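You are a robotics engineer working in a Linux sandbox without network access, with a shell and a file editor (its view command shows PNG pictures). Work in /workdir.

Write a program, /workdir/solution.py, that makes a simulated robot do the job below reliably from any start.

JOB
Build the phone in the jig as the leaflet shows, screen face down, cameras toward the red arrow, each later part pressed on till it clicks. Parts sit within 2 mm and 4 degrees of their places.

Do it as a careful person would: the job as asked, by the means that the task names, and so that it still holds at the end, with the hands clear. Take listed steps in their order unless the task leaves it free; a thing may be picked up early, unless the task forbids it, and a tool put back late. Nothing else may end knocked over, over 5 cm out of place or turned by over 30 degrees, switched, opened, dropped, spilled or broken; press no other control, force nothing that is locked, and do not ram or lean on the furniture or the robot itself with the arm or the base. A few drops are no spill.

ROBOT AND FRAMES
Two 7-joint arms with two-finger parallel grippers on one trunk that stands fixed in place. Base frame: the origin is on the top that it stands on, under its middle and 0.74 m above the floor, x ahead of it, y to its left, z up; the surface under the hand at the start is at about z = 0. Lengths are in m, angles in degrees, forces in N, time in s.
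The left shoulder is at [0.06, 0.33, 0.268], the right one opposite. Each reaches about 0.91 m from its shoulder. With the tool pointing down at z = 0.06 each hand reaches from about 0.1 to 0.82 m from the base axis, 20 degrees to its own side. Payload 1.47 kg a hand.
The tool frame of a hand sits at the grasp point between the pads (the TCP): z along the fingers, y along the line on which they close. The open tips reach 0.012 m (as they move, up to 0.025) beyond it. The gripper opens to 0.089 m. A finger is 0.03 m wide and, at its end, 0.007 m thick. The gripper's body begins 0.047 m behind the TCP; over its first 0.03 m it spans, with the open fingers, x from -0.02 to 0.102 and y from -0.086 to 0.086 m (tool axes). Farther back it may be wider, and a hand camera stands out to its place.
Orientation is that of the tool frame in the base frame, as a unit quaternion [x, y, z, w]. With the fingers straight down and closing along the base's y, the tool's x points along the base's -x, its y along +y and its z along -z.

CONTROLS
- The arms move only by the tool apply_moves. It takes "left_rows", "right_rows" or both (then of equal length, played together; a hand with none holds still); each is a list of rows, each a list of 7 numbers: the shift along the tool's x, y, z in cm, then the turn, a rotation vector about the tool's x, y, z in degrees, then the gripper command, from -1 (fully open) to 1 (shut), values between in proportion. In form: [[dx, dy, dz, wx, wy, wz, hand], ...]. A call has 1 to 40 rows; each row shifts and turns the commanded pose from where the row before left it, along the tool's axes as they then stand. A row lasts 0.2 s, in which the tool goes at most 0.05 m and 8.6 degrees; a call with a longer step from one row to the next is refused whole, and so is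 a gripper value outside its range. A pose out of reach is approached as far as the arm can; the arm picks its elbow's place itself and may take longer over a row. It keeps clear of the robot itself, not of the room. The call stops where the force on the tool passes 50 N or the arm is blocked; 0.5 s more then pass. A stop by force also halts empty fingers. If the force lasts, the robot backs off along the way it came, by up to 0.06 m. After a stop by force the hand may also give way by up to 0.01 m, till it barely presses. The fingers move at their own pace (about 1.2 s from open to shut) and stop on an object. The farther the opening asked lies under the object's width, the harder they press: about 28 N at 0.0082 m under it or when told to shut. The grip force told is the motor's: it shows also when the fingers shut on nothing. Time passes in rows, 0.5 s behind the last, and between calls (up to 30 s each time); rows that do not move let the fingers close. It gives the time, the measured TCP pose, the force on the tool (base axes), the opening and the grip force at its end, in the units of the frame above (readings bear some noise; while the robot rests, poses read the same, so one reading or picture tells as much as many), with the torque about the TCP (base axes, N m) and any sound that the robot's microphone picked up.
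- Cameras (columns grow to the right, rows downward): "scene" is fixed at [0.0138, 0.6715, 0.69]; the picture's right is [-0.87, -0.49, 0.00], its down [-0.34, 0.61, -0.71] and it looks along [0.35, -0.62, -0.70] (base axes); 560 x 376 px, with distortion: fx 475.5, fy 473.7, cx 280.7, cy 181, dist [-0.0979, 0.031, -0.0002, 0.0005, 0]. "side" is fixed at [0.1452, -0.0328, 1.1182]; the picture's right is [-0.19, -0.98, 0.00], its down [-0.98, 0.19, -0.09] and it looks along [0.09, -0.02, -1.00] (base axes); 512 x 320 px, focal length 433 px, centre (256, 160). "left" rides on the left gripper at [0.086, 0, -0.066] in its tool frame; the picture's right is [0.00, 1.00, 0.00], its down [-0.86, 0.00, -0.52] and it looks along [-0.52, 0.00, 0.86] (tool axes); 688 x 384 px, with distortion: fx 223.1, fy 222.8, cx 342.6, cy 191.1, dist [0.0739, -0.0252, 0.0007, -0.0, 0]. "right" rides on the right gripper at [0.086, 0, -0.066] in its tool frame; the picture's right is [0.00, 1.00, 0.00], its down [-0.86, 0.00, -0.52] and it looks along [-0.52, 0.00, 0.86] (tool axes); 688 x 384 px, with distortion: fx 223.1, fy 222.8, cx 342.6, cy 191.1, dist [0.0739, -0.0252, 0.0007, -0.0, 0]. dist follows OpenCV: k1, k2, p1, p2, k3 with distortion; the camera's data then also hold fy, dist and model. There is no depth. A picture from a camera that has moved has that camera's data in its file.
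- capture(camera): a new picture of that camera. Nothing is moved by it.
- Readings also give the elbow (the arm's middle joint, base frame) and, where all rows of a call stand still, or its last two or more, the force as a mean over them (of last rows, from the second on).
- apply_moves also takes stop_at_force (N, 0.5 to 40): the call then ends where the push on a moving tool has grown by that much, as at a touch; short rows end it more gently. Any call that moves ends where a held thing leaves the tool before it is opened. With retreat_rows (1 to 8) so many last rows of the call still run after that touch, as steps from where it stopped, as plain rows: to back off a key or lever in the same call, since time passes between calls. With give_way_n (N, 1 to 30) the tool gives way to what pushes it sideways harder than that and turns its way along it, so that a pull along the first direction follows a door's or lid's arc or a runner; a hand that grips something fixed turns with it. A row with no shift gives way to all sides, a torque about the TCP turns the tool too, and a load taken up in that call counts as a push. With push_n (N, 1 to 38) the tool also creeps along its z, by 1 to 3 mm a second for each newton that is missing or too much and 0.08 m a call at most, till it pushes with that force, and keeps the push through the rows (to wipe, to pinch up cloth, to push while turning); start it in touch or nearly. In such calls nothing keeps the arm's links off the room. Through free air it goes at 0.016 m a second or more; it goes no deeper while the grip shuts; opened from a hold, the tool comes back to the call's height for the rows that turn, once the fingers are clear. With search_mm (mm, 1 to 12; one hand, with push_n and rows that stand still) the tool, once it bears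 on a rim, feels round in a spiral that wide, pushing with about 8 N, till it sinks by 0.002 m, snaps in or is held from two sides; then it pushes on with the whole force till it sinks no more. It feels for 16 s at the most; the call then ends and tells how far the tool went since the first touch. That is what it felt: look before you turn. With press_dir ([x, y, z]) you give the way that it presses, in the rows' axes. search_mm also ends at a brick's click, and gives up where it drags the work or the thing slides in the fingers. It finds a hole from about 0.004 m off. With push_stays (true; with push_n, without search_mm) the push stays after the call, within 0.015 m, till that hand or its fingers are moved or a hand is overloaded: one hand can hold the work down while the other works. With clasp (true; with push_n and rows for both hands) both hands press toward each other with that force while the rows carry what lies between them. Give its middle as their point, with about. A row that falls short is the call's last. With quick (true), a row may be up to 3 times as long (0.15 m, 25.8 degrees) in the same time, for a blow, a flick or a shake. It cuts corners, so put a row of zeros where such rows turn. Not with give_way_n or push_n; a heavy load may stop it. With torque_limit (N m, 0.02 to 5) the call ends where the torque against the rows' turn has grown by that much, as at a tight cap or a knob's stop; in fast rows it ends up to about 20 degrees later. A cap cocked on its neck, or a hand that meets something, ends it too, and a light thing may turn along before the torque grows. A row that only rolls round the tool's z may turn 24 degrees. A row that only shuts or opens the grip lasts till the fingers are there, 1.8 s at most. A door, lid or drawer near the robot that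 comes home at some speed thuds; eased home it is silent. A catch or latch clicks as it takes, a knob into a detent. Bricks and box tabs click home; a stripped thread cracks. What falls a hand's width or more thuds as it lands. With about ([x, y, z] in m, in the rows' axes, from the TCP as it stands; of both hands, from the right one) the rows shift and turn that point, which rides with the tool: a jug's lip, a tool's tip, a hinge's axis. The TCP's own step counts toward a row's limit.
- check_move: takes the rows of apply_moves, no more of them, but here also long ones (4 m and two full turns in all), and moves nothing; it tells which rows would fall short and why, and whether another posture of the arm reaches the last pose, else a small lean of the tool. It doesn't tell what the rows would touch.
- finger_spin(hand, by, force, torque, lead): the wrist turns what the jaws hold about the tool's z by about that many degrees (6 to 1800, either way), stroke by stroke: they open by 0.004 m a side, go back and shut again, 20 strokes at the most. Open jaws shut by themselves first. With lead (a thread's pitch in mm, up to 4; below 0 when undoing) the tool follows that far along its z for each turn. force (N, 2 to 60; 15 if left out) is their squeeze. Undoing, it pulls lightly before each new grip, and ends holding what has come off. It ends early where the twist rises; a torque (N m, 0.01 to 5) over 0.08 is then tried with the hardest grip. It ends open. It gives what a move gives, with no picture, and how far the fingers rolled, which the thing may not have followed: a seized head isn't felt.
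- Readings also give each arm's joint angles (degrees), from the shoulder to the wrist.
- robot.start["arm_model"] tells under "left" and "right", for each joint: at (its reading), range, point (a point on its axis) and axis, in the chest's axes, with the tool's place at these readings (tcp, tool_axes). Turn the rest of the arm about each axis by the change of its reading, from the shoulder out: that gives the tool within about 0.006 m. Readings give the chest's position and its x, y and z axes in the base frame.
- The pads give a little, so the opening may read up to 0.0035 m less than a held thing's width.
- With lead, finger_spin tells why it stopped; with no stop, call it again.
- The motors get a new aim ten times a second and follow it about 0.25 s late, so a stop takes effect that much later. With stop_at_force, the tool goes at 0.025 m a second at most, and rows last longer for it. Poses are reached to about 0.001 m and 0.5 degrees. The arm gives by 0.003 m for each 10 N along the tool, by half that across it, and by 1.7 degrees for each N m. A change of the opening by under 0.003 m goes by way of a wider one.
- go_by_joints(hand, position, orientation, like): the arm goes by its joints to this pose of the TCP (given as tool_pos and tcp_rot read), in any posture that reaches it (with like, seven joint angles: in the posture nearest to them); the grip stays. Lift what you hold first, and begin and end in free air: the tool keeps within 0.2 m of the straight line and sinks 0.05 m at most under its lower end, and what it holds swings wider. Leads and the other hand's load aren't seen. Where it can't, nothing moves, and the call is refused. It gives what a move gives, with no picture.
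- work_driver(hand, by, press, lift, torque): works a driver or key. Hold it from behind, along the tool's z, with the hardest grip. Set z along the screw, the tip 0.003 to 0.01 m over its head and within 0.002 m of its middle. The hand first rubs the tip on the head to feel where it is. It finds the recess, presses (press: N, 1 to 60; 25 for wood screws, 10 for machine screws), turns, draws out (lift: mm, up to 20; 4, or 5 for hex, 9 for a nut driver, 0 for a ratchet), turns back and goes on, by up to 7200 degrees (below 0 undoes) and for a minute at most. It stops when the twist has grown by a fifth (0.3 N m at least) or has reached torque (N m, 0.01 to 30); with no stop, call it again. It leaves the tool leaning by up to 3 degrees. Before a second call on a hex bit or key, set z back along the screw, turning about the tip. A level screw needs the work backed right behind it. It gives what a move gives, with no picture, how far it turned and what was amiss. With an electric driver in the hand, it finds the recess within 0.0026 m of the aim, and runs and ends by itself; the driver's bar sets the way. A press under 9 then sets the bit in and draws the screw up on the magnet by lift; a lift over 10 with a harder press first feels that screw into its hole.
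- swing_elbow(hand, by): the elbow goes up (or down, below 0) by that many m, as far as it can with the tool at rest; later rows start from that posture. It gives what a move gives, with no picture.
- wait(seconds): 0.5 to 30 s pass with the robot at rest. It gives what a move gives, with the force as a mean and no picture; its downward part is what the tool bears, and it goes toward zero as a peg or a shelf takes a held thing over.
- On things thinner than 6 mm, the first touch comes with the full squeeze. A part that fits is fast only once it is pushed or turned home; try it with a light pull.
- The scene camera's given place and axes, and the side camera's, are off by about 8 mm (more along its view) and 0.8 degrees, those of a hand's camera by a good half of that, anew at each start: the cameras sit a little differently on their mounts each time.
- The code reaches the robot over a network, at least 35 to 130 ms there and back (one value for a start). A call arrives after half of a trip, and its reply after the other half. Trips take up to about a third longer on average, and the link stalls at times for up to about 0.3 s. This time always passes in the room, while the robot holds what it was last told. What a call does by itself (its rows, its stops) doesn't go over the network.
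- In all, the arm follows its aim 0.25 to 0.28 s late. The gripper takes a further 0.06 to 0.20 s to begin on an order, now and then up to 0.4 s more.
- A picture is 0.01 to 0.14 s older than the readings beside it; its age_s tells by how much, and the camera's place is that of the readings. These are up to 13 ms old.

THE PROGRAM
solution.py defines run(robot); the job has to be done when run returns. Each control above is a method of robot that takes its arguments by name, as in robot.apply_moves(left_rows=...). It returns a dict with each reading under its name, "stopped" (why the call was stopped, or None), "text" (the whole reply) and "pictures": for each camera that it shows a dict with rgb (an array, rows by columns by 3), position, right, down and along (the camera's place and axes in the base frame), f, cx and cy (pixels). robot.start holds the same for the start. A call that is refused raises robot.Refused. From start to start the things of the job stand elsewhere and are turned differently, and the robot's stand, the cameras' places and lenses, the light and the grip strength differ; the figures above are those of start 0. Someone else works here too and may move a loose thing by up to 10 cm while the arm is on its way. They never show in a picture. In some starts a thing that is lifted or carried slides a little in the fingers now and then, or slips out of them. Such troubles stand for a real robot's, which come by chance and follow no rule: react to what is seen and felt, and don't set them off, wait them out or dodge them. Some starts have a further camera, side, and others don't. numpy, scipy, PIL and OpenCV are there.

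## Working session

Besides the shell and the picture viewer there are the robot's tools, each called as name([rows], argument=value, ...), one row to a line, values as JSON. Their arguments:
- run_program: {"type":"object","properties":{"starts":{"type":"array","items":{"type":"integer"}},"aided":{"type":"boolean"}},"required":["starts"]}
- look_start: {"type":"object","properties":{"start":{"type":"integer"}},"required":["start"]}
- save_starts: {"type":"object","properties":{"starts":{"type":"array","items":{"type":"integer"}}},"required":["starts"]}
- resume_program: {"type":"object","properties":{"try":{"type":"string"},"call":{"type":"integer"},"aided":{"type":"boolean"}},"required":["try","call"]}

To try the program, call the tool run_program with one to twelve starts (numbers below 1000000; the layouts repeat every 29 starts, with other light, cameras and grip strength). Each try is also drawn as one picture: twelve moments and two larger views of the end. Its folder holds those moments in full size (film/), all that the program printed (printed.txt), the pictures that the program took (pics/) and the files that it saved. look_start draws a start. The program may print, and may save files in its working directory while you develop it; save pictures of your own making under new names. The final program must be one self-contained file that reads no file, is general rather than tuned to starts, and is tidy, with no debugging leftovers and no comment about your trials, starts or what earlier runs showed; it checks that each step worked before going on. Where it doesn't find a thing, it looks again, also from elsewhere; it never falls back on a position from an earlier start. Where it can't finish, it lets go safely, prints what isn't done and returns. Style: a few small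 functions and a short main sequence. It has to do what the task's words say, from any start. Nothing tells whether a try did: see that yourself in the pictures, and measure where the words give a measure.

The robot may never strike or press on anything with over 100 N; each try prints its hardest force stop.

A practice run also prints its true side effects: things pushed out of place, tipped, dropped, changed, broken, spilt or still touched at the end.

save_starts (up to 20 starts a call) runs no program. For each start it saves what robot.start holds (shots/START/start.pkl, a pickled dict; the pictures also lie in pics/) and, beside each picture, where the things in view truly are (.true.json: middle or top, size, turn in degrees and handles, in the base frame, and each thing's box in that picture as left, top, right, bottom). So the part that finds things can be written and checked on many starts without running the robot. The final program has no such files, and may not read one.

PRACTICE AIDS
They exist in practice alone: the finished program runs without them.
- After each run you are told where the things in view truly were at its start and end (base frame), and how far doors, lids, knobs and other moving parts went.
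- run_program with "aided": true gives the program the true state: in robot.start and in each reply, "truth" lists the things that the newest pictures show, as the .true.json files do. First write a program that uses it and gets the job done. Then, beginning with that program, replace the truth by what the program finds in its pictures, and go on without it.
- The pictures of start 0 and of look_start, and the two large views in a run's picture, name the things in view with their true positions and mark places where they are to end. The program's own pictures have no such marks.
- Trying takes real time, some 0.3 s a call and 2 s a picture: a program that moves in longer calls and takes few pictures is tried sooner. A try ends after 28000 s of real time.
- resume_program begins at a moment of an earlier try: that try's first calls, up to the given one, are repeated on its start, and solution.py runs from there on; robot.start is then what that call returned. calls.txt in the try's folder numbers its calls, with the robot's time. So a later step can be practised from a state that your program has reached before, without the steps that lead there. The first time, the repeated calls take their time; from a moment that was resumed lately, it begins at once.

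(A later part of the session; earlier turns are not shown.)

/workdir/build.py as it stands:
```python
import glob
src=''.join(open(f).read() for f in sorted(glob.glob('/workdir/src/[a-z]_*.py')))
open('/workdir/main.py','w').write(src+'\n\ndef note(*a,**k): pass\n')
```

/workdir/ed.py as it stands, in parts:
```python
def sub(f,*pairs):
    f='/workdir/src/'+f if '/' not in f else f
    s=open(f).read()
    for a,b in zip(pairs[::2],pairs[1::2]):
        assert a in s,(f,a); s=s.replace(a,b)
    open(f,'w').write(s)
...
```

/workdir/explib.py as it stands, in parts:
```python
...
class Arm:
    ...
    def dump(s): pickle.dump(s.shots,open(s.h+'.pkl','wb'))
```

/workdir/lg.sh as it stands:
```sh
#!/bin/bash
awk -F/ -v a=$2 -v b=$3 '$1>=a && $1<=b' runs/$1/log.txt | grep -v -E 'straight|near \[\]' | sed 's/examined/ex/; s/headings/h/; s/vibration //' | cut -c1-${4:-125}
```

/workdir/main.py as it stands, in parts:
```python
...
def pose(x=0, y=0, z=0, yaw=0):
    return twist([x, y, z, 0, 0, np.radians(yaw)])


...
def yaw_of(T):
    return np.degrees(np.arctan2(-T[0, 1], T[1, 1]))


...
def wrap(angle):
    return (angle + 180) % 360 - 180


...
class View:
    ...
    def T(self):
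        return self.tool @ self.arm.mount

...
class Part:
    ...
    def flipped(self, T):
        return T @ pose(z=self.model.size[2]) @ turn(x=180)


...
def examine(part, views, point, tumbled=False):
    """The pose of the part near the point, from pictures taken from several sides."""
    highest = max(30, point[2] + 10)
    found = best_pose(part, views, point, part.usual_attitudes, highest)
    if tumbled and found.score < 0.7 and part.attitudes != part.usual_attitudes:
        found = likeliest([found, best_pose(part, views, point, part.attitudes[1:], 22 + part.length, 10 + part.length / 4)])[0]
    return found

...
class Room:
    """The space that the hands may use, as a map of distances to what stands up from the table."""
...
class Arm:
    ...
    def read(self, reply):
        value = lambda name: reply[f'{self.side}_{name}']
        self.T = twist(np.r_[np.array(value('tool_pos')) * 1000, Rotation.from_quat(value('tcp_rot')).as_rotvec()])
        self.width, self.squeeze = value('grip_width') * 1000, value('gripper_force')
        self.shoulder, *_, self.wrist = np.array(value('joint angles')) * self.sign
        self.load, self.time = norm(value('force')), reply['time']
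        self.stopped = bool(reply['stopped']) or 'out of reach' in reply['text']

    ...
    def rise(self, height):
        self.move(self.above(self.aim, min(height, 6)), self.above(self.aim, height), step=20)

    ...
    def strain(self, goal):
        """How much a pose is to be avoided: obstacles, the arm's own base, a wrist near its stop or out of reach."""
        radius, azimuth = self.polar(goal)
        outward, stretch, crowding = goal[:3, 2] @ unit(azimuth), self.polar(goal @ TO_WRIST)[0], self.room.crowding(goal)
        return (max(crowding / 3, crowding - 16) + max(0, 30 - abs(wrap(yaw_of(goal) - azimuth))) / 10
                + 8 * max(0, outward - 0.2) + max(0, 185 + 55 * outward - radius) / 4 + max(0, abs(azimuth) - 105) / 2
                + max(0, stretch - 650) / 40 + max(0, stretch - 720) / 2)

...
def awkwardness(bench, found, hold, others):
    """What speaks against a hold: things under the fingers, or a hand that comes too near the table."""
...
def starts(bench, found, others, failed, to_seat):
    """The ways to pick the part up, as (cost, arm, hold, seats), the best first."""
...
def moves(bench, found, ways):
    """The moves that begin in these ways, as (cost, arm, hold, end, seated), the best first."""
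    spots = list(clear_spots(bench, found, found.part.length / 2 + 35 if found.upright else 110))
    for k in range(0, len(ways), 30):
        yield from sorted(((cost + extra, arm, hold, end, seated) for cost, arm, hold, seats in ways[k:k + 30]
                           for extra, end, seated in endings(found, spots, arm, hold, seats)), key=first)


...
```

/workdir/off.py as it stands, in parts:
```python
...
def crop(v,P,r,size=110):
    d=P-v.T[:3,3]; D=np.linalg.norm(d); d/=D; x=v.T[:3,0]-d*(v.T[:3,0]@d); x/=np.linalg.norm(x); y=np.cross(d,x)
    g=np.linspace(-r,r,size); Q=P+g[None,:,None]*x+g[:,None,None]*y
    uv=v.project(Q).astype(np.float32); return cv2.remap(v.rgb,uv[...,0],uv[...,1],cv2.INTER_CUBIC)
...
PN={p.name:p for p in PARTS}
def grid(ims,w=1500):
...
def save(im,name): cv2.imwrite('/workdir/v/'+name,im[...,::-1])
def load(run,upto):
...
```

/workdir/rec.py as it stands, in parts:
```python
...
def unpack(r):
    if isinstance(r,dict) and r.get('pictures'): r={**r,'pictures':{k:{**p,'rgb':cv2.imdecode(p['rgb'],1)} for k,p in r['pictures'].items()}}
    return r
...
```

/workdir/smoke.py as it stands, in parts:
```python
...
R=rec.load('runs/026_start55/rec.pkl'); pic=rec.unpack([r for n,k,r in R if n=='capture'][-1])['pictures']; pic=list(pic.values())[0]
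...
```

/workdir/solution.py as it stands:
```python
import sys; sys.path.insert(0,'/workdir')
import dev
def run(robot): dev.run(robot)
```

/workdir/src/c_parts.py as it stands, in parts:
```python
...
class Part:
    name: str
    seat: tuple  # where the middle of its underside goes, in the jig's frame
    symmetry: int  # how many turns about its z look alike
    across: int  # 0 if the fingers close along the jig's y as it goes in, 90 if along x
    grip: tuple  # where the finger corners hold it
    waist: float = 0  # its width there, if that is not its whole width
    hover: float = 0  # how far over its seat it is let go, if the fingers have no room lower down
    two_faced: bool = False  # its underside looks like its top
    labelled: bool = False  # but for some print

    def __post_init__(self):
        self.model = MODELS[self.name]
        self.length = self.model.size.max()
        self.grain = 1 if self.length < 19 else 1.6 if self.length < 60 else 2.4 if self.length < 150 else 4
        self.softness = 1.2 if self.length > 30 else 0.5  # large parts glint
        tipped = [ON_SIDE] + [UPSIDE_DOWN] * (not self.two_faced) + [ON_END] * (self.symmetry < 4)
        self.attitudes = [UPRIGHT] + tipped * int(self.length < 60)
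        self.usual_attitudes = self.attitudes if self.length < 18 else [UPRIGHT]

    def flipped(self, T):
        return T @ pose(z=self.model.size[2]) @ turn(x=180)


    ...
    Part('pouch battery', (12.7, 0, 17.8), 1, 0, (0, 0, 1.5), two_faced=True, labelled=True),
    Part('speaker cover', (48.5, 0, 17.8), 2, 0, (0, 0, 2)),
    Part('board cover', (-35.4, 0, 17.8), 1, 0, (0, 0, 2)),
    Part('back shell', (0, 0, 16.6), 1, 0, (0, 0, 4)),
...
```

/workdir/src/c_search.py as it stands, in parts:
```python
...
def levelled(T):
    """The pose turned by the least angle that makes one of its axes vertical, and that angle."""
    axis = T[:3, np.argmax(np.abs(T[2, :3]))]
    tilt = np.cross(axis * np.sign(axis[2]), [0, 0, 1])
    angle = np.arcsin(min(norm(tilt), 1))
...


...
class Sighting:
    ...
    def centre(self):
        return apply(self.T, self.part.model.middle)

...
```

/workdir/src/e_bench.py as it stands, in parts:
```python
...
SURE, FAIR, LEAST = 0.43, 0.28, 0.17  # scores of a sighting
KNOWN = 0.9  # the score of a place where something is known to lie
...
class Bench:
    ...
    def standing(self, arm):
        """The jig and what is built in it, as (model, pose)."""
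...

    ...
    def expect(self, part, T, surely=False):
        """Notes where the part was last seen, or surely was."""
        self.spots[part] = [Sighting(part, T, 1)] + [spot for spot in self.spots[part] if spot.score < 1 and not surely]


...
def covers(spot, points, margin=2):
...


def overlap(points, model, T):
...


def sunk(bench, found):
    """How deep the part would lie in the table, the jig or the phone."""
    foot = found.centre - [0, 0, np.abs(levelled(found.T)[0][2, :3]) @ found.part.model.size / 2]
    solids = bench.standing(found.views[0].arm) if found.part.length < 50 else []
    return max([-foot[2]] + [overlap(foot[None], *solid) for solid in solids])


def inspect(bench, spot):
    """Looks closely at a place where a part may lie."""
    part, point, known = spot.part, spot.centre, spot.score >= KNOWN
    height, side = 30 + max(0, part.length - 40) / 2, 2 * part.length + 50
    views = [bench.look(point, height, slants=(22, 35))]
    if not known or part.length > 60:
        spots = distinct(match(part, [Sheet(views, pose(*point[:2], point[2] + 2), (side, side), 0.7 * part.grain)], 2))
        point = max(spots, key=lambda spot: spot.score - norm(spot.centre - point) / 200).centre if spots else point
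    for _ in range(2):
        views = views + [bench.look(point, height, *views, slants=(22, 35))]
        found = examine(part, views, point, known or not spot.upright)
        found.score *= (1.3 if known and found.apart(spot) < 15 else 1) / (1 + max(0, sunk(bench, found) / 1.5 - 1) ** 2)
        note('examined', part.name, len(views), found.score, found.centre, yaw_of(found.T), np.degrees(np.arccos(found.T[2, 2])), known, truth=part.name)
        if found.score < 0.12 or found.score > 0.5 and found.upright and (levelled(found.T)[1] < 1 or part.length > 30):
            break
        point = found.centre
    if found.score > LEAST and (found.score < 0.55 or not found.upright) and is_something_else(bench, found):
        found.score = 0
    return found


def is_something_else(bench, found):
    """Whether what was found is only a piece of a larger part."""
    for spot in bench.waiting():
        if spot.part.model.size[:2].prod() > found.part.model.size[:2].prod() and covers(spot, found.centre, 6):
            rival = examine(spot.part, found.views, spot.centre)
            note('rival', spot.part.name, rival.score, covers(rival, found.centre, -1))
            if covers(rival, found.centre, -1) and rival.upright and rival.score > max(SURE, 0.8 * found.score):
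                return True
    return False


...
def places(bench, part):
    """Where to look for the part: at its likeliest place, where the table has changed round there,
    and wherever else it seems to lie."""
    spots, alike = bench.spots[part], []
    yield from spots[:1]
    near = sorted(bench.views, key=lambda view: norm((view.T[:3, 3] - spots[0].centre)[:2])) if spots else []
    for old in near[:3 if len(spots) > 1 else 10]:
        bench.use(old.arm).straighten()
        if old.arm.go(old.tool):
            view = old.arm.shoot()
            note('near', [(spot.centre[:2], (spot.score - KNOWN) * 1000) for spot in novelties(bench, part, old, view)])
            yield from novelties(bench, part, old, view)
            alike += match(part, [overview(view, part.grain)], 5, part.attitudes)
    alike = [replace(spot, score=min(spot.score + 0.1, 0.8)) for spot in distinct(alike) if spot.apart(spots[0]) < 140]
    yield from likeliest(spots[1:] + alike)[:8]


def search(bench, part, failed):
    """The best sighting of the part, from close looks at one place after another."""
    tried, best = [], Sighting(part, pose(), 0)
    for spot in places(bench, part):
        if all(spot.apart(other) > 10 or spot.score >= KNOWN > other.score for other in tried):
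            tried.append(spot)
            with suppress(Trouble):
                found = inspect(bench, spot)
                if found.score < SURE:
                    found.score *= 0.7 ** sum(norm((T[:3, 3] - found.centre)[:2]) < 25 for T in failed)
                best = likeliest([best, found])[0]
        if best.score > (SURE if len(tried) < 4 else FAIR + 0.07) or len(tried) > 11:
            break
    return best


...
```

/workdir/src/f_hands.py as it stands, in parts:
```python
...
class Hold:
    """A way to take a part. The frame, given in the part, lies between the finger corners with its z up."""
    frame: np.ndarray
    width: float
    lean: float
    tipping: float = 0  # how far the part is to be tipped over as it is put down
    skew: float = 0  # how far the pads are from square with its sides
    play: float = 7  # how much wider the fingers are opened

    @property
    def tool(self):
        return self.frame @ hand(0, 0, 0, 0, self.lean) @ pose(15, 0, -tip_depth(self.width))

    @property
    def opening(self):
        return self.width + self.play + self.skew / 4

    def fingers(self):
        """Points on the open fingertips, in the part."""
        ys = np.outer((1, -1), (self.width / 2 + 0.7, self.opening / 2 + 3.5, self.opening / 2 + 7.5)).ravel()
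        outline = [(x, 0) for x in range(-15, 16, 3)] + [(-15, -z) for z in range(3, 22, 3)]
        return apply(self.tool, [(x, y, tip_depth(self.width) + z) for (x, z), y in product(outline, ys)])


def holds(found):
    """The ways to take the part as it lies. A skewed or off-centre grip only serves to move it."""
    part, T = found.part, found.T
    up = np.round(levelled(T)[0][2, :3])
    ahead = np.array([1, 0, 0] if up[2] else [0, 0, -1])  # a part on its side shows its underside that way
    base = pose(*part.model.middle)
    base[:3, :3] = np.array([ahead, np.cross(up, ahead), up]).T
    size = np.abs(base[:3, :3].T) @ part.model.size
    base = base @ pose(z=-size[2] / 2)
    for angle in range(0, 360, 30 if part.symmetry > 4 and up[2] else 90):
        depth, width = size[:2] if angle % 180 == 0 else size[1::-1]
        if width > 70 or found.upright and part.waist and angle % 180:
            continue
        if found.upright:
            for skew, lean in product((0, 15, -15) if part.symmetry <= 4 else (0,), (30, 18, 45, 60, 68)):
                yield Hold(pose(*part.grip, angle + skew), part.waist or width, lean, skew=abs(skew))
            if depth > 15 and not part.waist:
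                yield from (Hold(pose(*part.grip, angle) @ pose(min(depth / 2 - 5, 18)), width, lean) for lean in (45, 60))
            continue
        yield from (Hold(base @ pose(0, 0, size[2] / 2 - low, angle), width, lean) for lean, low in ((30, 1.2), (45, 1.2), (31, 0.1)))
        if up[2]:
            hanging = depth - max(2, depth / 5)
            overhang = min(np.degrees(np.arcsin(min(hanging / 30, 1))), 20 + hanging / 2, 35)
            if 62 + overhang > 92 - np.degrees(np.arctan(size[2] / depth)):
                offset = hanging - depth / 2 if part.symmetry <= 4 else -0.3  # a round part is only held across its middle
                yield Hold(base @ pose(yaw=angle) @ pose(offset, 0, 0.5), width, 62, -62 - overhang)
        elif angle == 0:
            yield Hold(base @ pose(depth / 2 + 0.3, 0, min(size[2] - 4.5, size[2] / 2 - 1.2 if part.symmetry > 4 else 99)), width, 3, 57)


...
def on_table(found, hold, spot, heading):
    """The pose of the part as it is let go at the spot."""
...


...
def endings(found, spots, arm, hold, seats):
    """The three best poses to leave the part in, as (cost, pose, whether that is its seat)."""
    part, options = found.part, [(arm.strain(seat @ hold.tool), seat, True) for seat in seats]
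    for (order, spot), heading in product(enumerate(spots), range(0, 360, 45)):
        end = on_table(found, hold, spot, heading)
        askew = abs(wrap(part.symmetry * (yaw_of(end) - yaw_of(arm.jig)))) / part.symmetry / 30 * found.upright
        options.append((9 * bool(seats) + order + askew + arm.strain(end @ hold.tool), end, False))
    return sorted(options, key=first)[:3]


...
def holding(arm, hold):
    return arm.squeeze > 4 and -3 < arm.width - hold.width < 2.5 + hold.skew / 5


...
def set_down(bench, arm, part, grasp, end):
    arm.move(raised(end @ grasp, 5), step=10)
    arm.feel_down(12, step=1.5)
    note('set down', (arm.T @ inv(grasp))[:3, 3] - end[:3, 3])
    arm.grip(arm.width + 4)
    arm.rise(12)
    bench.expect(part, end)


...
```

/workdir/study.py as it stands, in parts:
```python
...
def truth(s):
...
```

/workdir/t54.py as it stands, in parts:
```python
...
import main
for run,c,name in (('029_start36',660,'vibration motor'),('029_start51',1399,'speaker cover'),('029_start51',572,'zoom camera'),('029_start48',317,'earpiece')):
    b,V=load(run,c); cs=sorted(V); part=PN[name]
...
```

```bash
cd /workdir && ./lg.sh 032_start19 880 1010 200 | head -90
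```

```text
886/114 gripped [-0.6 0.1 0.5] 47.90 12.00
889/114 DROPPED pouch battery [282.4 -208.1 62.1]
901/116 ex pouch battery 2 0.11 [229.2 4.0 24.9] 90.50 85.72 True T[ 283 -204   16] y-95.0 t0 z[13 19]
955/128 ex pouch battery 2 0.70 [207.2 -81.6 12.7] 175.41 0.00 False T[ 283 -204   16] y-95.0 t0 z[13 19]
957/128 plan pouch battery right 24.86 lean 62 -97 0 h 85.41 180.00 False 0 crowd 0
961/129 before grip 0.75 0.92 [207.2 -81.5 12.8] T[ 283 -204   16] y-95.0 t0 z[13 19]
964/129 blocked [0.3 0.5 4.2]
964/129 TROUBLE the fingers met something
973/131 ex pouch battery 2 0.52 [199.2 -80.0 17.6] -6.40 6.35 True T[ 283 -204   16] y-95.0 t0 z[13 19]
973/131 rival touch screen 0.85 True
```

```bash
cd /workdir && grep -n -E 'motor' runs/032_start26/log.txt | grep -v 'before grip' | sed 's/examined/ex/; s/headings/h/; s/vibration //' | cut -c1-150 | head -50; cat off.py | head -60; cat t54.py
```

```text
16:152/39 ex motor 2 0.18 [424.8 176.1 9.5] 29.53 0.00 False T[217 329   5] y119.0 t90 z[-2 11]
17:155/40 ex motor 3 0.20 [424.9 176.3 9.3] 31.98 0.00 False T[217 329   5] y119.0 t90 z[-2 11]
21:170/45 ex motor 2 0.34 [410.0 286.1 14.7] 7.13 0.00 False T[217 329   5] y119.0 t90 z[-2 11]
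22:173/46 ex motor 3 0.35 [410.0 286.0 14.8] 11.14 0.00 False T[217 329   5] y119.0 t90 z[-2 11]
24:182/48 ex motor 2 0.30 [217.5 329.4 4.5] 27.01 89.85 False T[217 329   5] y119.0 t90 z[-2 11]
25:185/49 ex motor 3 0.27 [217.6 329.0 4.6] 27.81 90.00 False T[217 329   5] y119.0 t90 z[-2 11]
26:194/51 ex motor 2 0.34 [408.8 295.8 17.2] 18.25 39.62 False T[217 329   5] y119.0 t90 z[-2 11]
27:197/52 ex motor 3 0.35 [409.9 286.1 14.5] 15.83 0.00 False T[217 329   5] y119.0 t90 z[-2 11]
29:211/54 ex motor 2 0.13 [404.8 -260.0 13.3] -78.93 90.00 False T[217 329   5] y119.0 t90 z[-2 11]
30:217/55 ex motor 3 0.20 [403.1 -261.5 14.6] -89.99 90.00 False T[217 329   5] y119.0 t90 z[-2 11]
32:225/57 ex motor 2 0.09 [308.0 160.6 15.4] -6.71 0.00 False T[217 329   5] y119.0 t90 z[-2 11]
33:230/57 plan motor left 10.30 lean 45 0 0 h 27.81 -0.00 False 1 crowd 0
37:254/60 ex motor 2 0.37 [154.4 16.0 4.7] 3.68 90.00 True T[154  16   5] y93.0 t90 z[-2 11]
38:257/61 ex motor 3 0.38 [154.4 16.0 4.6] -176.32 90.00 True T[154  16   5] y93.0 t90 z[-2 11]
49:297/71 plan motor left 9.99 lean 31 0 0 h 3.68 -0.00 False 0 crowd 0
54:322/74 ex motor 2 0.30 [156.4 15.4 2.9] 0.19 89.36 True T[156  15   5] y89.0 t90 z[-2 11]
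55:328/75 ex motor 3 0.30 [155.9 14.9 4.8] 179.00 90.00 True T[156  15   5] y89.0 t90 z[-2 11]
66:367/85 plan motor left 10.39 lean 45 0 0 h -1.00 -0.00 False 0 crowd 0
71:395/88 ex motor 2 0.33 [154.8 15.7 3.0] -0.64 90.10 True T[154  15   5] y89.0 t90 z[-2 11]
72:398/89 ex motor 3 0.31 [154.5 15.0 4.6] 178.67 90.00 True T[154  15   5] y89.0 t90 z[-2 11]
83:447/101 ex motor 2 0.00 [280.0 82.7 7.5] -2.39 90.00 False T[154  15   5] y89.0 t90 z[-2 11]
87:539/123 ex motor 2 0.36 [408.8 296.9 14.4] 6.43 0.00 False T[154  15   5] y89.0 t90 z[-2 11]
88:542/124 ex motor 3 0.33 [409.1 296.6 14.6] 7.20 0.00 False T[154  15   5] y89.0 t90 z[-2 11]
93:557/129 ex motor 2 0.28 [409.8 285.7 14.5] 19.95 0.00 False T[154  15   5] y89.0 t90 z[-2 11]
94:560/130 ex motor 3 0.27 [408.8 295.9 14.6] -8.43 0.00 False T[154  15   5] y89.0 t90 z[-2 11]
96:566/132 ex motor 2 0.20 [425.0 175.5 9.0] -11.65 0.00 False T[154  15   5] y89.0 t90 z[-2 11]
97:569/133 ex motor 3 0.21 [425.0 175.8 9.3] -14.63 0.00 False T[154  15   5] y89.0 t90 z[-2 11]
98:575/135 ex motor 2 0.31 [154.2 15.0 5.1] -1.74 90.00 False T[154  15   5] y89.0 t90 z[-2 11]
99:578/136 ex motor 3 0.28 [154.2 15.0 5.0] 178.32 90.00 False T[154  15   5] y89.0 t90 z[-2 11]
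100:584/138 ex motor 2 0.00 [342.2 94.8 14.5] -91.46 90.00 False T[154  15   5] y89.0 t90 z[-2 11]
101:593/140 ex motor 2 0.14 [358.4 228.9 10.8] 1.55 0.00 False T[154  15   5] y89.0 t90 z[-2 11]
102:596/141 ex motor 3 0.13 [358.4 228.8 11.0] -2.45 0.00 False T[154  15   5] y89.0 t90 z[-2 11]
103:596/141 CLAIM motor off 315.12 tilt 90 yaw -103.63
104:596/141 == moved motor
import rec,sys,numpy as np,devlib,cv2,glob,json,pickle,time
from main import *
np.set_printoptions(suppress=True,linewidth=220,precision=2)
class Fake:
    def __init__(s,start): s.start=start
def replay(run):
    R=rec.load(f'/workdir/runs/{run}/rec.pkl'); fk=Fake(R[0][2]); arms={h:Arm(fk,h,None,[]) for h in ('left','right')}; V=[]; truth={}
    for i,(n,k,r) in enumerate(R):
        if isinstance(r,dict) and 'left_tool_pos' in r:
            for a in arms.values(): a.read(r)
        if isinstance(r,dict):
            for t in r.get('truth',[]) or []: truth={**truth,t['name']:t}
        if n=='capture':
            v=View(rec.unpack(r)['pictures'][k['camera']],arms[k['camera']]); v.call=i; v.truth=truth; v.tag=k.get('tag'); V.append(v)
    return arms,V,R
def top(v,x0,y0,nx,ny,mm,z=0):
    X,Y=np.meshgrid(x0+np.arange(nx)*mm,y0+np.arange(ny)[::-1]*mm); uv=v.project(np.stack([X,Y,X*0+z],-1)).astype(np.float32)
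    return cv2.remap(v.rgb,uv[...,0],uv[...,1],cv2.INTER_CUBIC)
def crop(v,P,r,size=110):
    d=P-v.T[:3,3]; D=np.linalg.norm(d); d/=D; x=v.T[:3,0]-d*(v.T[:3,0]@d); x/=np.linalg.norm(x); y=np.cross(d,x)
    g=np.linspace(-r,r,size); Q=P+g[None,:,None]*x+g[:,None,None]*y
    uv=v.project(Q).astype(np.float32); return cv2.remap(v.rgb,uv[...,0],uv[...,1],cv2.INTER_CUBIC)
def tagged(run):
    arms,V,R=replay(run); tags=pickle.load(open(f'/workdir/runs/{run}/tags.pkl','rb'))
    for v,t in zip(V,tags): v.tag=t
    return arms,V
def calibrated(run):
    arms,V=tagged(run)
    for h,(T,X,b) in pickle.load(open(f'/workdir/runs/{run}/cal.pkl','rb')).items(): arms[h].jig,arms[h].mount,arms[h].blur=T,X,b
    for a in arms.values():
        ps=[Patch(JIG.model,v,a.jig,2) for v in V if v.tag=='jig' and v.arm is a]; [p.compare(inv(p.view.T)@a.jig) for p in ps]
        c=np.median([p.colours[JIG.model.shades.index(('cream',2,True))-1] for p in ps],0); c=c/[1,.98,.87]; a.cast=c/c.mean()
    return arms,V
def overlay(p,scale=3):
    im=np.zeros_like(p.image); im[p.edges]=p.errors
    return cv2.resize(np.hstack([p.image,p.shares@p.colours,128+3*im]).clip(0,255).astype(np.uint8),None,fx=scale,fy=scale,interpolation=cv2.INTER_NEAREST)
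def tpose(t):
    T=pose(*(np.array(t['centre'][:2])*1000),t['foot_top_z'][0]*1000,t['yaw']); return T
def rect(v,T,half,res,z):
    xs=(np.arange(int(2*half[0]*res))+.5)/res-half[0]; ys=half[1]-(np.arange(int(2*half[1]*res))+.5)/res
    X,Y=np.meshgrid(xs,ys); uv=v.project(apply(T,np.stack([X,Y,X*0+z],-1))).astype(np.float32)
    return devlib.ticks(cv2.remap(v.rgb,uv[...,0],uv[...,1],cv2.INTER_CUBIC),half,res)
def from_state(run,state='0'):
    arms,V,R=replay(run); b=pickle.load(open(f'/workdir/runs/{run}/state_{state}.pkl','rb'))
    for a in b.arms:
        o=arms[a.side]; o.jig,o.mount,o.blur,o.cast=a.jig,a.mount,a.blur,a.cast
    return arms,{v.call:v for v in V},R,b
PN={p.name:p for p in PARTS}
def grid(ims,w=1500):
    rows=[[]]
    for im in ims:
        if rows[-1] and sum(i.shape[1]+4 for i in rows[-1])+im.shape[1]>w: rows.append([])
        rows[-1].append(im)
    out=[]
    for r in rows:
        h=max(i.shape[0] for i in r); x=np.hstack([np.pad(i,((0,h-i.shape[0]+4),(0,4),(0,0))) for i in r]); out.append(np.pad(x,((0,0),(0,max(0,w+8-x.shape[1])),(0,0)))[:,:w+8])
    return np.vstack(out)
def save(im,name): cv2.imwrite('/workdir/v/'+name,im[...,::-1])
def load(run,upto):
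    f=open(f'/workdir/runs/{run}/rec.pkl','rb'); b=pickle.load(open(f'/workdir/runs/{run}/state_0.pkl','rb')); V={}; arms={a.side:a for a in b.arms}; truth={}
from off import *
import main
for run,c,name in (('029_start36',660,'vibration motor'),('029_start51',1399,'speaker cover'),('029_start51',572,'zoom camera'),('029_start48',317,'earpiece')):
    b,V=load(run,c); cs=sorted(V); part=PN[name]
    room=Room(b.arms[0].room.safe_x,[V[k] for k in cs[:6]])
    for a in b.arms: a.room=room
    b.built=PARTS[:PARTS.index(part)]
    f=examine(part,[V[k] for k in cs[-2:]],np.array(V[cs[-1]].truth[name]['centre'])*1000); t=time.time()
    W=starts(b,f,[],[],True); print(run,name,f.centre.round(),len(W),'%.1f s'%(time.time()-t))
    print(' | '.join('%.0f %s h%.0f l%d c%.0f%s'%(c,a.side[0],yaw_of(f.T@h.tool),h.lean,room.crowding(f.T@h.tool),'S'*bool(s)) for c,a,h,s in W[:14]))
```

```bash
cd /workdir && export OMP_NUM_THREADS=1 OPENBLAS_NUM_THREADS=1 && cat > t56.py <<'E'
from off import *
import main
run='032_start26'; name='vibration motor'; part=PN[name]
b,V=load(run,448); cs=sorted(V)
room=Room(b.arms[0].room.safe_x,[V[k] for k in cs[:6]])
for a in b.arms: a.room=room
ims=[]
for c in (185,257,328,398):
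    vs=[V[k] for k in cs if k<=c][-3:]; P=np.array(vs[-1].truth[name]['centre'])*1000
    f=examine(part,vs,P,True); print(c,f.score,f.centre,f.T[:3,2])
    ims+=[crop(v,P,14,120) for v in vs]
    for g in (f,replace(f,T=part.flipped(f.T))):
        W=starts(b,g,[],[],True)
        print(' | '.join('%.0f(%.0f) %s h%.0f l%d t%d'%(c,awkwardness(b,g,h,[]),a.side[0],yaw_of(g.T@h.tool),h.lean,h.tipping) for k,(c,a,h,s) in enumerate(W) if k<3 or h.tipping))
save(grid(ims),'a.png')
E
python t56.py; sed -n '33,37p;49,54p' runs/032_start26/log.txt | cut -c1-150
```

```text
185 0.2695673589234297 [217.6  329.04   4.56] [-0.89 -0.46 -0.  ]
8(1) r h28 l3 t57 | 10(1) l h28 l45 t0 | 10(1) l h28 l31 t0 | 14(1) l h28 l3 t57
6(2) r h-152 l3 t57 | 9(2) l h-152 l3 t57 | 10(1) l h28 l45 t0
257 0.29380501189951364 [154.38  15.98   4.63] [-1.   -0.06 -0.  ]
10(1) l h4 l31 t0 | 10(1) l h4 l30 t0 | 11(2) l h4 l45 t0 | 19(2) l h4 l3 t57 | 21(2) r h4 l3 t57
4(2) l h-176 l3 t57 | 6(2) r h-176 l3 t57 | 10(1) l h4 l31 t0
328 0.2332963423203458 [155.88  14.84   4.8 ] [-1.    0.02  0.  ]
10(1) l h-1 l31 t0 | 10(1) l h-1 l30 t0 | 10(1) l h-1 l45 t0 | 17(2) l h-1 l3 t57 | 19(2) r h-1 l3 t57
4(2) l h179 l3 t57 | 6(2) r h179 l3 t57 | 10(1) l h-1 l31 t0
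398 0.24270325214629793 [154.5   15.02   4.61] [-1.    0.02  0.  ]
10(1) l h-1 l31 t0 | 10(1) l h-1 l30 t0 | 10(1) l h-1 l45 t0 | 18(2) l h-1 l3 t57 | 20(2) r h-1 l3 t57
4(2) l h179 l3 t57 | 6(2) r h179 l3 t57 | 10(1) l h-1 l31 t0
230/57 plan vibration motor left 10.30 lean 45 0 0 headings 27.81 -0.00 False 1 crowd 0
234/58 before grip 0.62 0.27 [217.6 329.0 4.6] T[217 329   5] y119.0 t90 z[-2 11]
241/58 gripped [0.1 -0.3 -0.1] 9.10 20.00
246/58 set down [-0.6 1.1 -0.4]
254/60 examined vibration motor 2 0.37 [154.4 16.0 4.7] 3.68 90.00 True T[154  16   5] y93.0 t90 z[-2 11]
297/71 plan vibration motor left 9.99 lean 31 0 0 headings 3.68 -0.00 False 0 crowd 0
301/72 before grip 0.77 0.40 [154.4 15.9 4.6] T[154  16   5] y93.0 t90 z[-2 11]
307/72 gripped [0.1 -0.4 -0.3] 8.80 18.30
312/72 set down [0.9 -0.3 -0.1]
316/72 straightened left 19.37 True
322/74 examined vibration motor 2 0.30 [156.4 15.4 2.9] 0.19 89.36 True T[156  15   5] y89.0 t90 z[-2 11]
```

View /workdir/v/a.png

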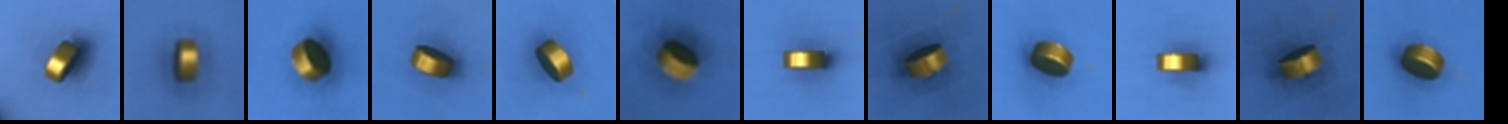

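```bash
cd /workdir && cp -r src src_bak_032 && cat > e1.py <<'E'
from ed import *
sub('src/c_parts.py',"    labelled: bool = False  # but for some print\n","    labelled: bool = False  # but for some print\n    legged: bool = False  # it is a thin plate on two legs\n",
 "(48.5, 0, 17.8), 2, 0, (0, 0, 2))","(48.5, 0, 17.8), 2, 0, (0, 0, 2), legged=True)",
 "(-35.4, 0, 17.8), 1, 0, (0, 0, 2))","(-35.4, 0, 17.8), 1, 0, (0, 0, 2), legged=True)")
sub('src/f_hands.py',"if width > 70 or found.upright and part.waist and angle % 180:","if width > 70 or angle % 180 and (part.waist if found.upright else part.legged):",
 "and -3 < arm.width - hold.width","and -3.6 < arm.width - hold.width",
 """    for (order, spot), heading in product(enumerate(spots), range(0, 360, 45)):
        end = on_table(found, hold, spot, heading)
        askew = abs(wrap(part.symmetry * (yaw_of(end) - yaw_of(arm.jig)))) / part.symmetry / 30 * found.upright
        options.append((9 * bool(seats) + order + askew + arm.strain(end @ hold.tool), end, False))
""","""    tipping_next = [way.tool for way in holds(found) if way.tipping and not hold.tipping][:4]
    for (order, spot), heading in product(enumerate(spots), range(0, 360, 45)):
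        end = on_table(found, hold, spot, heading)
        askew = abs(wrap(part.symmetry * (yaw_of(end) - yaw_of(arm.jig)))) / part.symmetry / 30 * found.upright
        next_move = min((arm.strain(end @ tool) for tool in tipping_next), default=askew)
        options.append((9 * bool(seats) + order + next_move + arm.strain(end @ hold.tool), end, False))
""",
 """    arm.rise(12)
    bench.expect(part, end)""","""    arm.rise(12)
    bench.expect(part, end, surely=True)""")
sub('src/e_bench.py',"[Sighting(part, T, 1)] + [spot for spot in self.spots[part] if spot.score < 1 and not surely]",
 "[Sighting(part, T, 1)] if surely else [Sighting(part, T, KNOWN)] + [spot for spot in self.spots[part] if spot.score < KNOWN]",
 "if found.score > LEAST and (found.score < 0.55 or not found.upright) and is_something_else(bench, found):","if found.score > LEAST and is_something_else(bench, found):",
 """    foot = found.centre - [0, 0, np.abs(levelled(found.T)[0][2, :3]) @ found.part.model.size / 2]
    solids = bench.standing(found.views[0].arm) if found.part.length < 50 else []
    return max([-foot[2]] + [overlap(foot[None], *solid) for solid in solids])""",
 """    solids = bench.standing(found.views[0].arm) if found.part.length < 50 else []
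    return max([-found.foot[2]] + [overlap(found.foot[None], *solid) for solid in solids])""",
 "            if covers(rival, found.centre, -1) and rival.upright and rival.score > max(SURE, 0.8 * found.score):",
 "            within = covers(rival, found.centre, -1) and overlap(found.foot[None], rival.part.model, rival.T) > 1.2\n            if within and rival.upright and rival.score > max(SURE, 0.8 * found.score):",
 "covers(rival, found.centre, -1))\n","covers(rival, found.centre, -1), overlap(found.foot[None], rival.part.model, rival.T))\n",
 "    yield from spots[:1]\n","    if spots and part.length > 30 and abs(spots[0].T[2, 2]) < 0.5:  # left on its edge, it will have fallen flat\n        yield Sighting(part, pose(*spots[0].centre[:2]), FAIR)\n    yield from spots[:1]\n",
 "                if found.score < SURE:\n","                if found.score < SURE and spot.score < 1:\n")
sub('src/c_search.py',"""    @property
    def outline(self):""","""    @property
    def foot(self):
        return self.centre - [0, 0, np.abs(levelled(self.T)[0][2, :3]) @ self.part.model.size / 2]

    @property
    def outline(self):""")
E
python e1.py && python build.py && grep -n 'def buries' -A12 src/*.py | cut -c1-170; grep -h 'rival' runs/029_*/log.txt runs/032_*/log.txt | awk '{print $2,$3,$4,$NF}' | sort | uniq -c | sort -rn | head -20; cat ed.py; cat rec.py | head -70
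```

```text
src/b_view.py:135:    def buries(self, points):
src/b_view.py-136-        """How deep each point lies under the top of the model."""
src/b_view.py-137-        over = ((points[:, None, :2] > self.spans[:, :2]) & (points[:, None, :2] < self.spans[:, 3:5])).all(2)
src/b_view.py-138-        return np.maximum(over * (self.spans[:, 5] - points[:, 2:]), 0).max(1)
src/b_view.py-139-
src/b_view.py-140-    def paint(self, pixels, eye, shape):
src/b_view.py-141-        """The number of the face, counted from 1, that each pixel shows."""
src/b_view.py-142-        low, high = self.spans[:, :3], self.spans[:, 3:]
src/b_view.py-143-        level = low[:, 2] if eye[2] > 0 else -high[:, 2]
src/b_view.py-144-        nearness = np.where(high[:, 2] > low[:, 2], -norm((np.clip(eye, low, high) - eye)[:, :2], axis=1), -1e5)
src/b_view.py-145-        order = np.lexsort((np.abs(self.normals[:, 2]), self.owner, nearness[self.owner], level[self.owner]))
src/b_view.py-146-        image, pixels = np.zeros(shape, np.uint16), np.round(pixels * 16).astype(np.int32)
src/b_view.py-147-        for k in order[(self.normals @ eye > self.offsets)[order]]:
     11 rival touch screen True
      8 rival card reader True
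      7 rival phone chassis True
      2 rival chip shield True
      2 rival camera bezel False
      1 rival touch screen False
      1 rival pouch battery True
      1 rival board cover False
def sub(f,*pairs):
    f='/workdir/src/'+f if '/' not in f else f
    s=open(f).read()
    for a,b in zip(pairs[::2],pairs[1::2]):
        assert a in s,(f,a); s=s.replace(a,b)
    open(f,'w').write(s)
def block(f,start,end,new):
    f='/workdir/src/'+f; s=open(f).read(); a=s.index(start); b=s.index(end,a+1) if end else len(s)
    open(f,'w').write(s[:a]+new+s[b:])
import pickle,time,numpy as np,cv2
def pack(r):
    r=dict(r)
    if r.get('pictures'): r['pictures']={k:{**p,'rgb':cv2.imencode('.png',p['rgb'])[1]} for k,p in r['pictures'].items()}
    return r
def unpack(r):
    if isinstance(r,dict) and r.get('pictures'): r={**r,'pictures':{k:{**p,'rgb':cv2.imdecode(p['rgb'],1)} for k,p in r['pictures'].items()}}
    return r
class Rec:
    def __init__(s,robot):
        s.r=robot; s.start=robot.start; s.Refused=robot.Refused; s.f=open('rec.pkl','wb'); pickle.dump(('start',{},pack(robot.start)),s.f); s.n={}; s.t={}; s.last=robot.start; s.truth={}; s.count=0
    def __getattr__(s,name):
        def f(**k):
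            t=time.time(); r=getattr(s.r,name)(**k); s.n[name]=s.n.get(name,0)+1; s.t[name]=s.t.get(name,0)+time.time()-t
            pickle.dump((name,k,pack(r)),s.f); s.f.flush(); s.count+=1
            if 'left_tool_pos' in r: s.last=r
            if name=='check_move': s.check=r
            for t in r.get('truth',[]) or []: s.truth[t['name']]=t
            return r
        return f
    def report(s): print({k:(s.n[k],round(s.t[k])) for k in s.n},'cpu %.0f'%time.process_time(),'robot time',s.last.get('time'))
def load(path):
    out=[]; f=open(path,'rb')
    while True:
        try: out.append(pickle.load(f))
        except (EOFError,pickle.UnpicklingError): return out
```

```bash
cd /workdir && export OMP_NUM_THREADS=1 OPENBLAS_NUM_THREADS=1 && cat > tail.txt <<'E'


import pickle, sys, time, traceback, types
_run, _prepare, _install = run, prepare, install


def _pack(r):
    r = dict(r)
    if r.get('pictures'):
        r['pictures'] = {k: {**p, 'rgb': cv2.imencode('.png', p['rgb'])[1]} for k, p in r['pictures'].items()}
    return r


class _Rec:
    def __init__(s, robot):
        s.r, s.start, s.Refused, s.f, s.n, s.last, s.truth, s.count = robot, robot.start, robot.Refused, open('rec.pkl', 'wb'), {}, robot.start, {}, 0
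        s.log = open('log.txt', 'w')
        pickle.dump(('start', {}, _pack(robot.start)), s.f)

    def __getattr__(s, name):
        def f(**k):
            r = getattr(s.r, name)(**k)
            s.n[name] = s.n.get(name, 0) + 1
            pickle.dump((name, k, _pack(r)), s.f); s.f.flush(); s.count += 1
            if 'left_tool_pos' in r: s.last = r
            for t in r.get('truth', []) or []: s.truth[t['name']] = t
            return r
        return f


def _fmt(a):
    if isinstance(a, (float, np.floating)): return '%.2f' % a
    if isinstance(a, np.ndarray): return '[' + ' '.join('%.1f' % v for v in a.ravel()) + ']'
    if isinstance(a, (list, tuple)): return '[' + ' '.join(_fmt(v) for v in a) + ']'
    return str(a)[:140]


def note(*a, truth=None):
    t = _R.truth.get(truth)
    e = ' T%s y%s t%s z%s' % (np.round(np.array(t['centre']) * 1000).astype(int), t['yaw'], t['tilt'], np.round(np.array(t['foot_top_z']) * 1000).astype(int)) if t else ''
    print('%d/%d' % (_R.count, _R.n.get('capture', 0)), ' '.join(_fmt(v) for v in a) + e, file=_R.log, flush=True)


def prepare(b):
    _prepare(b)
    with suppress(Exception):
        sys.modules['main'] = m = types.ModuleType('main')
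        for k, v in list(globals().items()):
            if isinstance(v, type) and v.__module__ == _Rec.__module__ and v is not _Rec:
                v.__module__ = 'main'; setattr(m, k, v)
    r, v = b.arms[0].room, b.views
    g, r.gaps, b.views = r.gaps, np.clip(r.gaps, -127, 127).astype(np.int8), []
    for a in b.arms: a.robot = None
    with suppress(Exception):
        pickle.dump(b, open('state_0.pkl', 'wb'))
    r.gaps, b.views = g, v
    for a in b.arms: a.robot = _R
    note('== saved cpu %.0f' % time.process_time())


def install(b, p):
    try:
        _install(b, p)
        note('== built', p.name, 'cpu %.0f' % time.process_time(), 't', _R.last['time'])
    except Trouble as e:
        note('GAVE UP', e)
        raise


def run(robot):
    global _R, TIME_LIMIT
    _R, TIME_LIMIT = _Rec(robot), 3200
    try:
        _run(_R)
    except Exception:
        note('FAILED'); traceback.print_exc(file=_R.log); print(traceback.format_exc()[-200:])
    _R.log.flush()
    print(_R.count, 'calls, cpu %.0f' % time.process_time(), 'time', _R.last['time'])
E
cat > mk.py <<'E'
import glob,sys,re
src=''.join(open(f).read() for f in sorted(glob.glob('/workdir/src/[a-z]_*.py')))
if sys.argv[1]=='dev': out=src+open('/workdir/tail.txt').read()
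else: out=re.sub(r'^ *note\(.*\n','',src,flags=re.M)
compile(out,'solution.py','exec'); open(sys.argv[2] if len(sys.argv)>2 else '/workdir/solution.py','w').write(out); print(out.count('\n'),'lines')
E
cp solution.py wrapper.py; python mk.py dev; python mk.py final /tmp/final.py; cat smoke.py | cut -c1-220; head -30 src/a_geometry.py
```

```text
1680 lines
1577 lines
"""runs the handling code against a kinematic stand-in, to catch plain programming errors"""
import rec,main,dev,pickle,random,sys,numpy as np,traceback,collections
from main import *
R=rec.load('runs/026_start55/rec.pkl'); pic=rec.unpack([r for n,k,r in R if n=='capture'][-1])['pictures']; pic=list(pic.values())[0]
TR=pickle.load(open('truths.pkl','rb'))[26]
class Fake:
    class Refused(Exception): pass
    def __init__(s):
        s.start=R[0][2]; s.T={h:Arm(s,h,None,[]).T for h in BASES}; s.w={h:88. for h in BASES}; s.q={h:0 for h in BASES}
    def reply(s,text='',stopped=None):
        r={'text':text,'stopped':stopped,'time':0}
        for h,T in s.T.items():
            r.update({h+'_tool_pos':T[:3,3]/1000,h+'_tcp_rot':Rotation.from_matrix(T[:3,:3]).as_quat(),h+'_grip_width':s.w[h]/1000,h+'_gripper_force':s.q[h],h+'_joint angles':[random.uniform(-90,90)]*7,h+'_force':[0,0,0]
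        return r
    def apply_moves(s,left_rows=None,right_rows=None,**o):
        h='left' if left_rows else 'right'; rows=left_rows or right_rows; assert 0<len(rows)<=40
        for r in rows:
            assert norm(r[:3])<=5 and norm(r[3:6])<=8.6,r
            s.T[h]=s.T[h]@twist(np.r_[np.array(r[:3])*10,np.radians(r[3:6])]); w=(1-r[6])*44.4
        if abs(w-getattr(s,h,0))>.01:
            shut=8<getattr(s,h,0)-w<17 and random.random()<.93; s.w[h]=w+4*shut; s.q[h]=15*shut; setattr(s,h,w)
        return s.reply('heard: '+random.choice(['snap']*6+['pop']) if 'push_n' in o and random.random()<.5 else '','x' if 'stop_at_force' in o and random.random()<.3 else None)
    def check_move(s,**k): assert all(len(v)<=40 for v in k.values()); return {'text':'fall short' if random.random()<.15 else 'ok'}
    def go_by_joints(s,hand,position,orientation,like): s.T[hand]=twist(np.r_[np.array(position)*1000,Rotation.from_quat(orientation).as_rotvec()]); return s.reply()
    def wait(s,**k): return s.reply()
    def capture(s,camera):
        C=s.T[camera]@CAMERA; return {'text':'','pictures':{camera:{**pic,'right':C[:3,0],'down':C[:3,1],'along':C[:3,2]}}}
N=collections.Counter()
def note(*a,truth=None): N[a[0]]+=1; [dev.fmt(v) for v in a]; a[0]=='TROUBLE' and N.update([str(a[1])])
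main.note=note; random.seed(int(sys.argv[1]) if sys.argv[1:] else 0)
main.likeness=lambda *a:random.uniform(.05,.9); realfit=main.fit
main.fit=lambda m,v,T,s,*a,**k:(T,realfit(m,v,T,s,((2,1,1),))[1])
def examine(part,views,point,tumbled=False):
    T=pose(*point[:2],0,random.uniform(0,360))
    if part.length<60 and random.random()<.3: T=raised(T,5)@turn(*random.choice(part.attitudes))
    return Sighting(part,T,random.uniform(.2,.9),views)
main.examine=examine
def prepare(b):
    for a in b.arms: a.jig=pose(313,30,0,-90); a.room=b.arms[0].room
    b.free=np.full(MAP.shape[:2],200.); b.free[0]=0
    for p in PARTS: t=TR.get(p.name,TR['mainboard']); b.spots[p]=[Sighting(p,pose(t['centre'][0]*1000,t['centre'][1]*1000,0,t['yaw']),.6)]
    b.views=[b.look(np.array([x,y,0.]),90,leans=(31,)) for x,y in((300,300),(300,0),(300,-300))]
    try: main.clear_jig(b)
    except Trouble as e: print(e)
main.prepare=prepare; main.survey=lambda b,p=None:None
inst=main.install
def install(b,p):
    try: inst(b,p)
    except Trouble as e: N['gave up']+=1; b.sounds+=['snap']*max(0,b.slack())
    b.sounds+=['pop']*max(0,-b.slack())
    if p is PARTS[-1]: b.sounds+=['pop']*9; main.fasten(b,b.arms[0])
main.install=install
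main.run(Fake()); print(dict(N))
"""Builds the phone of the leaflet in its jig.

Lengths are in mm and angles in degrees; poses are 4 x 4 matrices. Parts are found by matching
painted models to the pictures of the hand cameras, are held between the corners of the leaning
fingers and are set into their pockets by feel.
"""
import re
from contextlib import suppress
from dataclasses import dataclass, replace
from functools import lru_cache
from itertools import groupby, product
from operator import itemgetter

import cv2
import numpy as np
from numpy.linalg import inv, norm, solve
from scipy import fft, ndimage
from scipy.spatial.transform import Rotation

cv2.setNumThreads(1)
first = itemgetter(0)


class Trouble(Exception):
    """A step did not work."""


# ---------------------------------------------------------------- geometry

def twist(v):
```

```bash
cd /workdir && export OMP_NUM_THREADS=1 OPENBLAS_NUM_THREADS=1 && (timeout 100 python smoke.py 3 2>&1 | tail -5) & 
cd /workdir && export OMP_NUM_THREADS=1 OPENBLAS_NUM_THREADS=1 && cat > t57.py <<'E'
from off import *
import main
run='032_start26'; name='vibration motor'; part=PN[name]
b,V=load(run,260); cs=sorted(V)
vs=[V[k] for k in cs if k<=257][-3:]; P=np.array(vs[-1].truth[name]['centre'])*1000
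f=examine(part,vs,P,True); t=time.time()
for c,a,h,e,s in list(moves(b,f,starts(b,f,[],[],True)))[:4]: print(round(c,1),a.side,h.lean,h.tipping,e[:3,3],yaw_of(e@h.tool))
print(time.time()-t)
# tail
import importlib.util,os
os.makedirs('/tmp/tt',exist_ok=True); R=rec.load('/workdir/runs/032_start26/rec.pkl')[:3]; os.chdir('/tmp/tt')
spec=importlib.util.spec_from_file_location('solution','/workdir/solution.py'); S=importlib.util.module_from_spec(spec); sys.modules['solution']=S; spec.loader.exec_module(S)
class F:
    start=rec.unpack(R[0][2])
    class Refused(Exception): pass
    def check_move(s,**k): return {'text':'fall short'}
    def apply_moves(s,**k): return s.start
    def go_by_joints(s,**k): return s.start
S._prepare=lambda b:b.spots.update({p:[S.Sighting(p,S.pose(),1)] for p in S.PARTS}); S._install=lambda b,p:None
S.run(F()); print(open('log.txt').read()[:300], os.path.getsize('state_0.pkl'))
E
python t57.py; wait
```

```text
10.3 left 31 0 [156.41  13.59   4.7 ] -45.000000000000014
10.3 left 30 0 [156.41  13.59   4.7 ] -45.000000000000014
10.3 left 30 0 [156.41  16.41   4.7 ] 45.0
10.3 left 31 0 [156.41  16.41   4.7 ] 45.0
0.6949350833892822
30 calls, cpu 4 time 0.0
0/0 == saved cpu 3
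0/0 == built touch screen cpu 3 t 0.00
0/0 == built phone chassis cpu 3 t 0.00
0/0 == built selfie camera cpu 3 t 0.00
0/0 == built earpiece cpu 3 t 0.00
0/0 == built headphone socket cpu 3 t 0.00
0/0 == built port board cpu 3 t 0.00
0/0 == built vibration motor cpu 3 t 0.00
0/0 = 1081960
```

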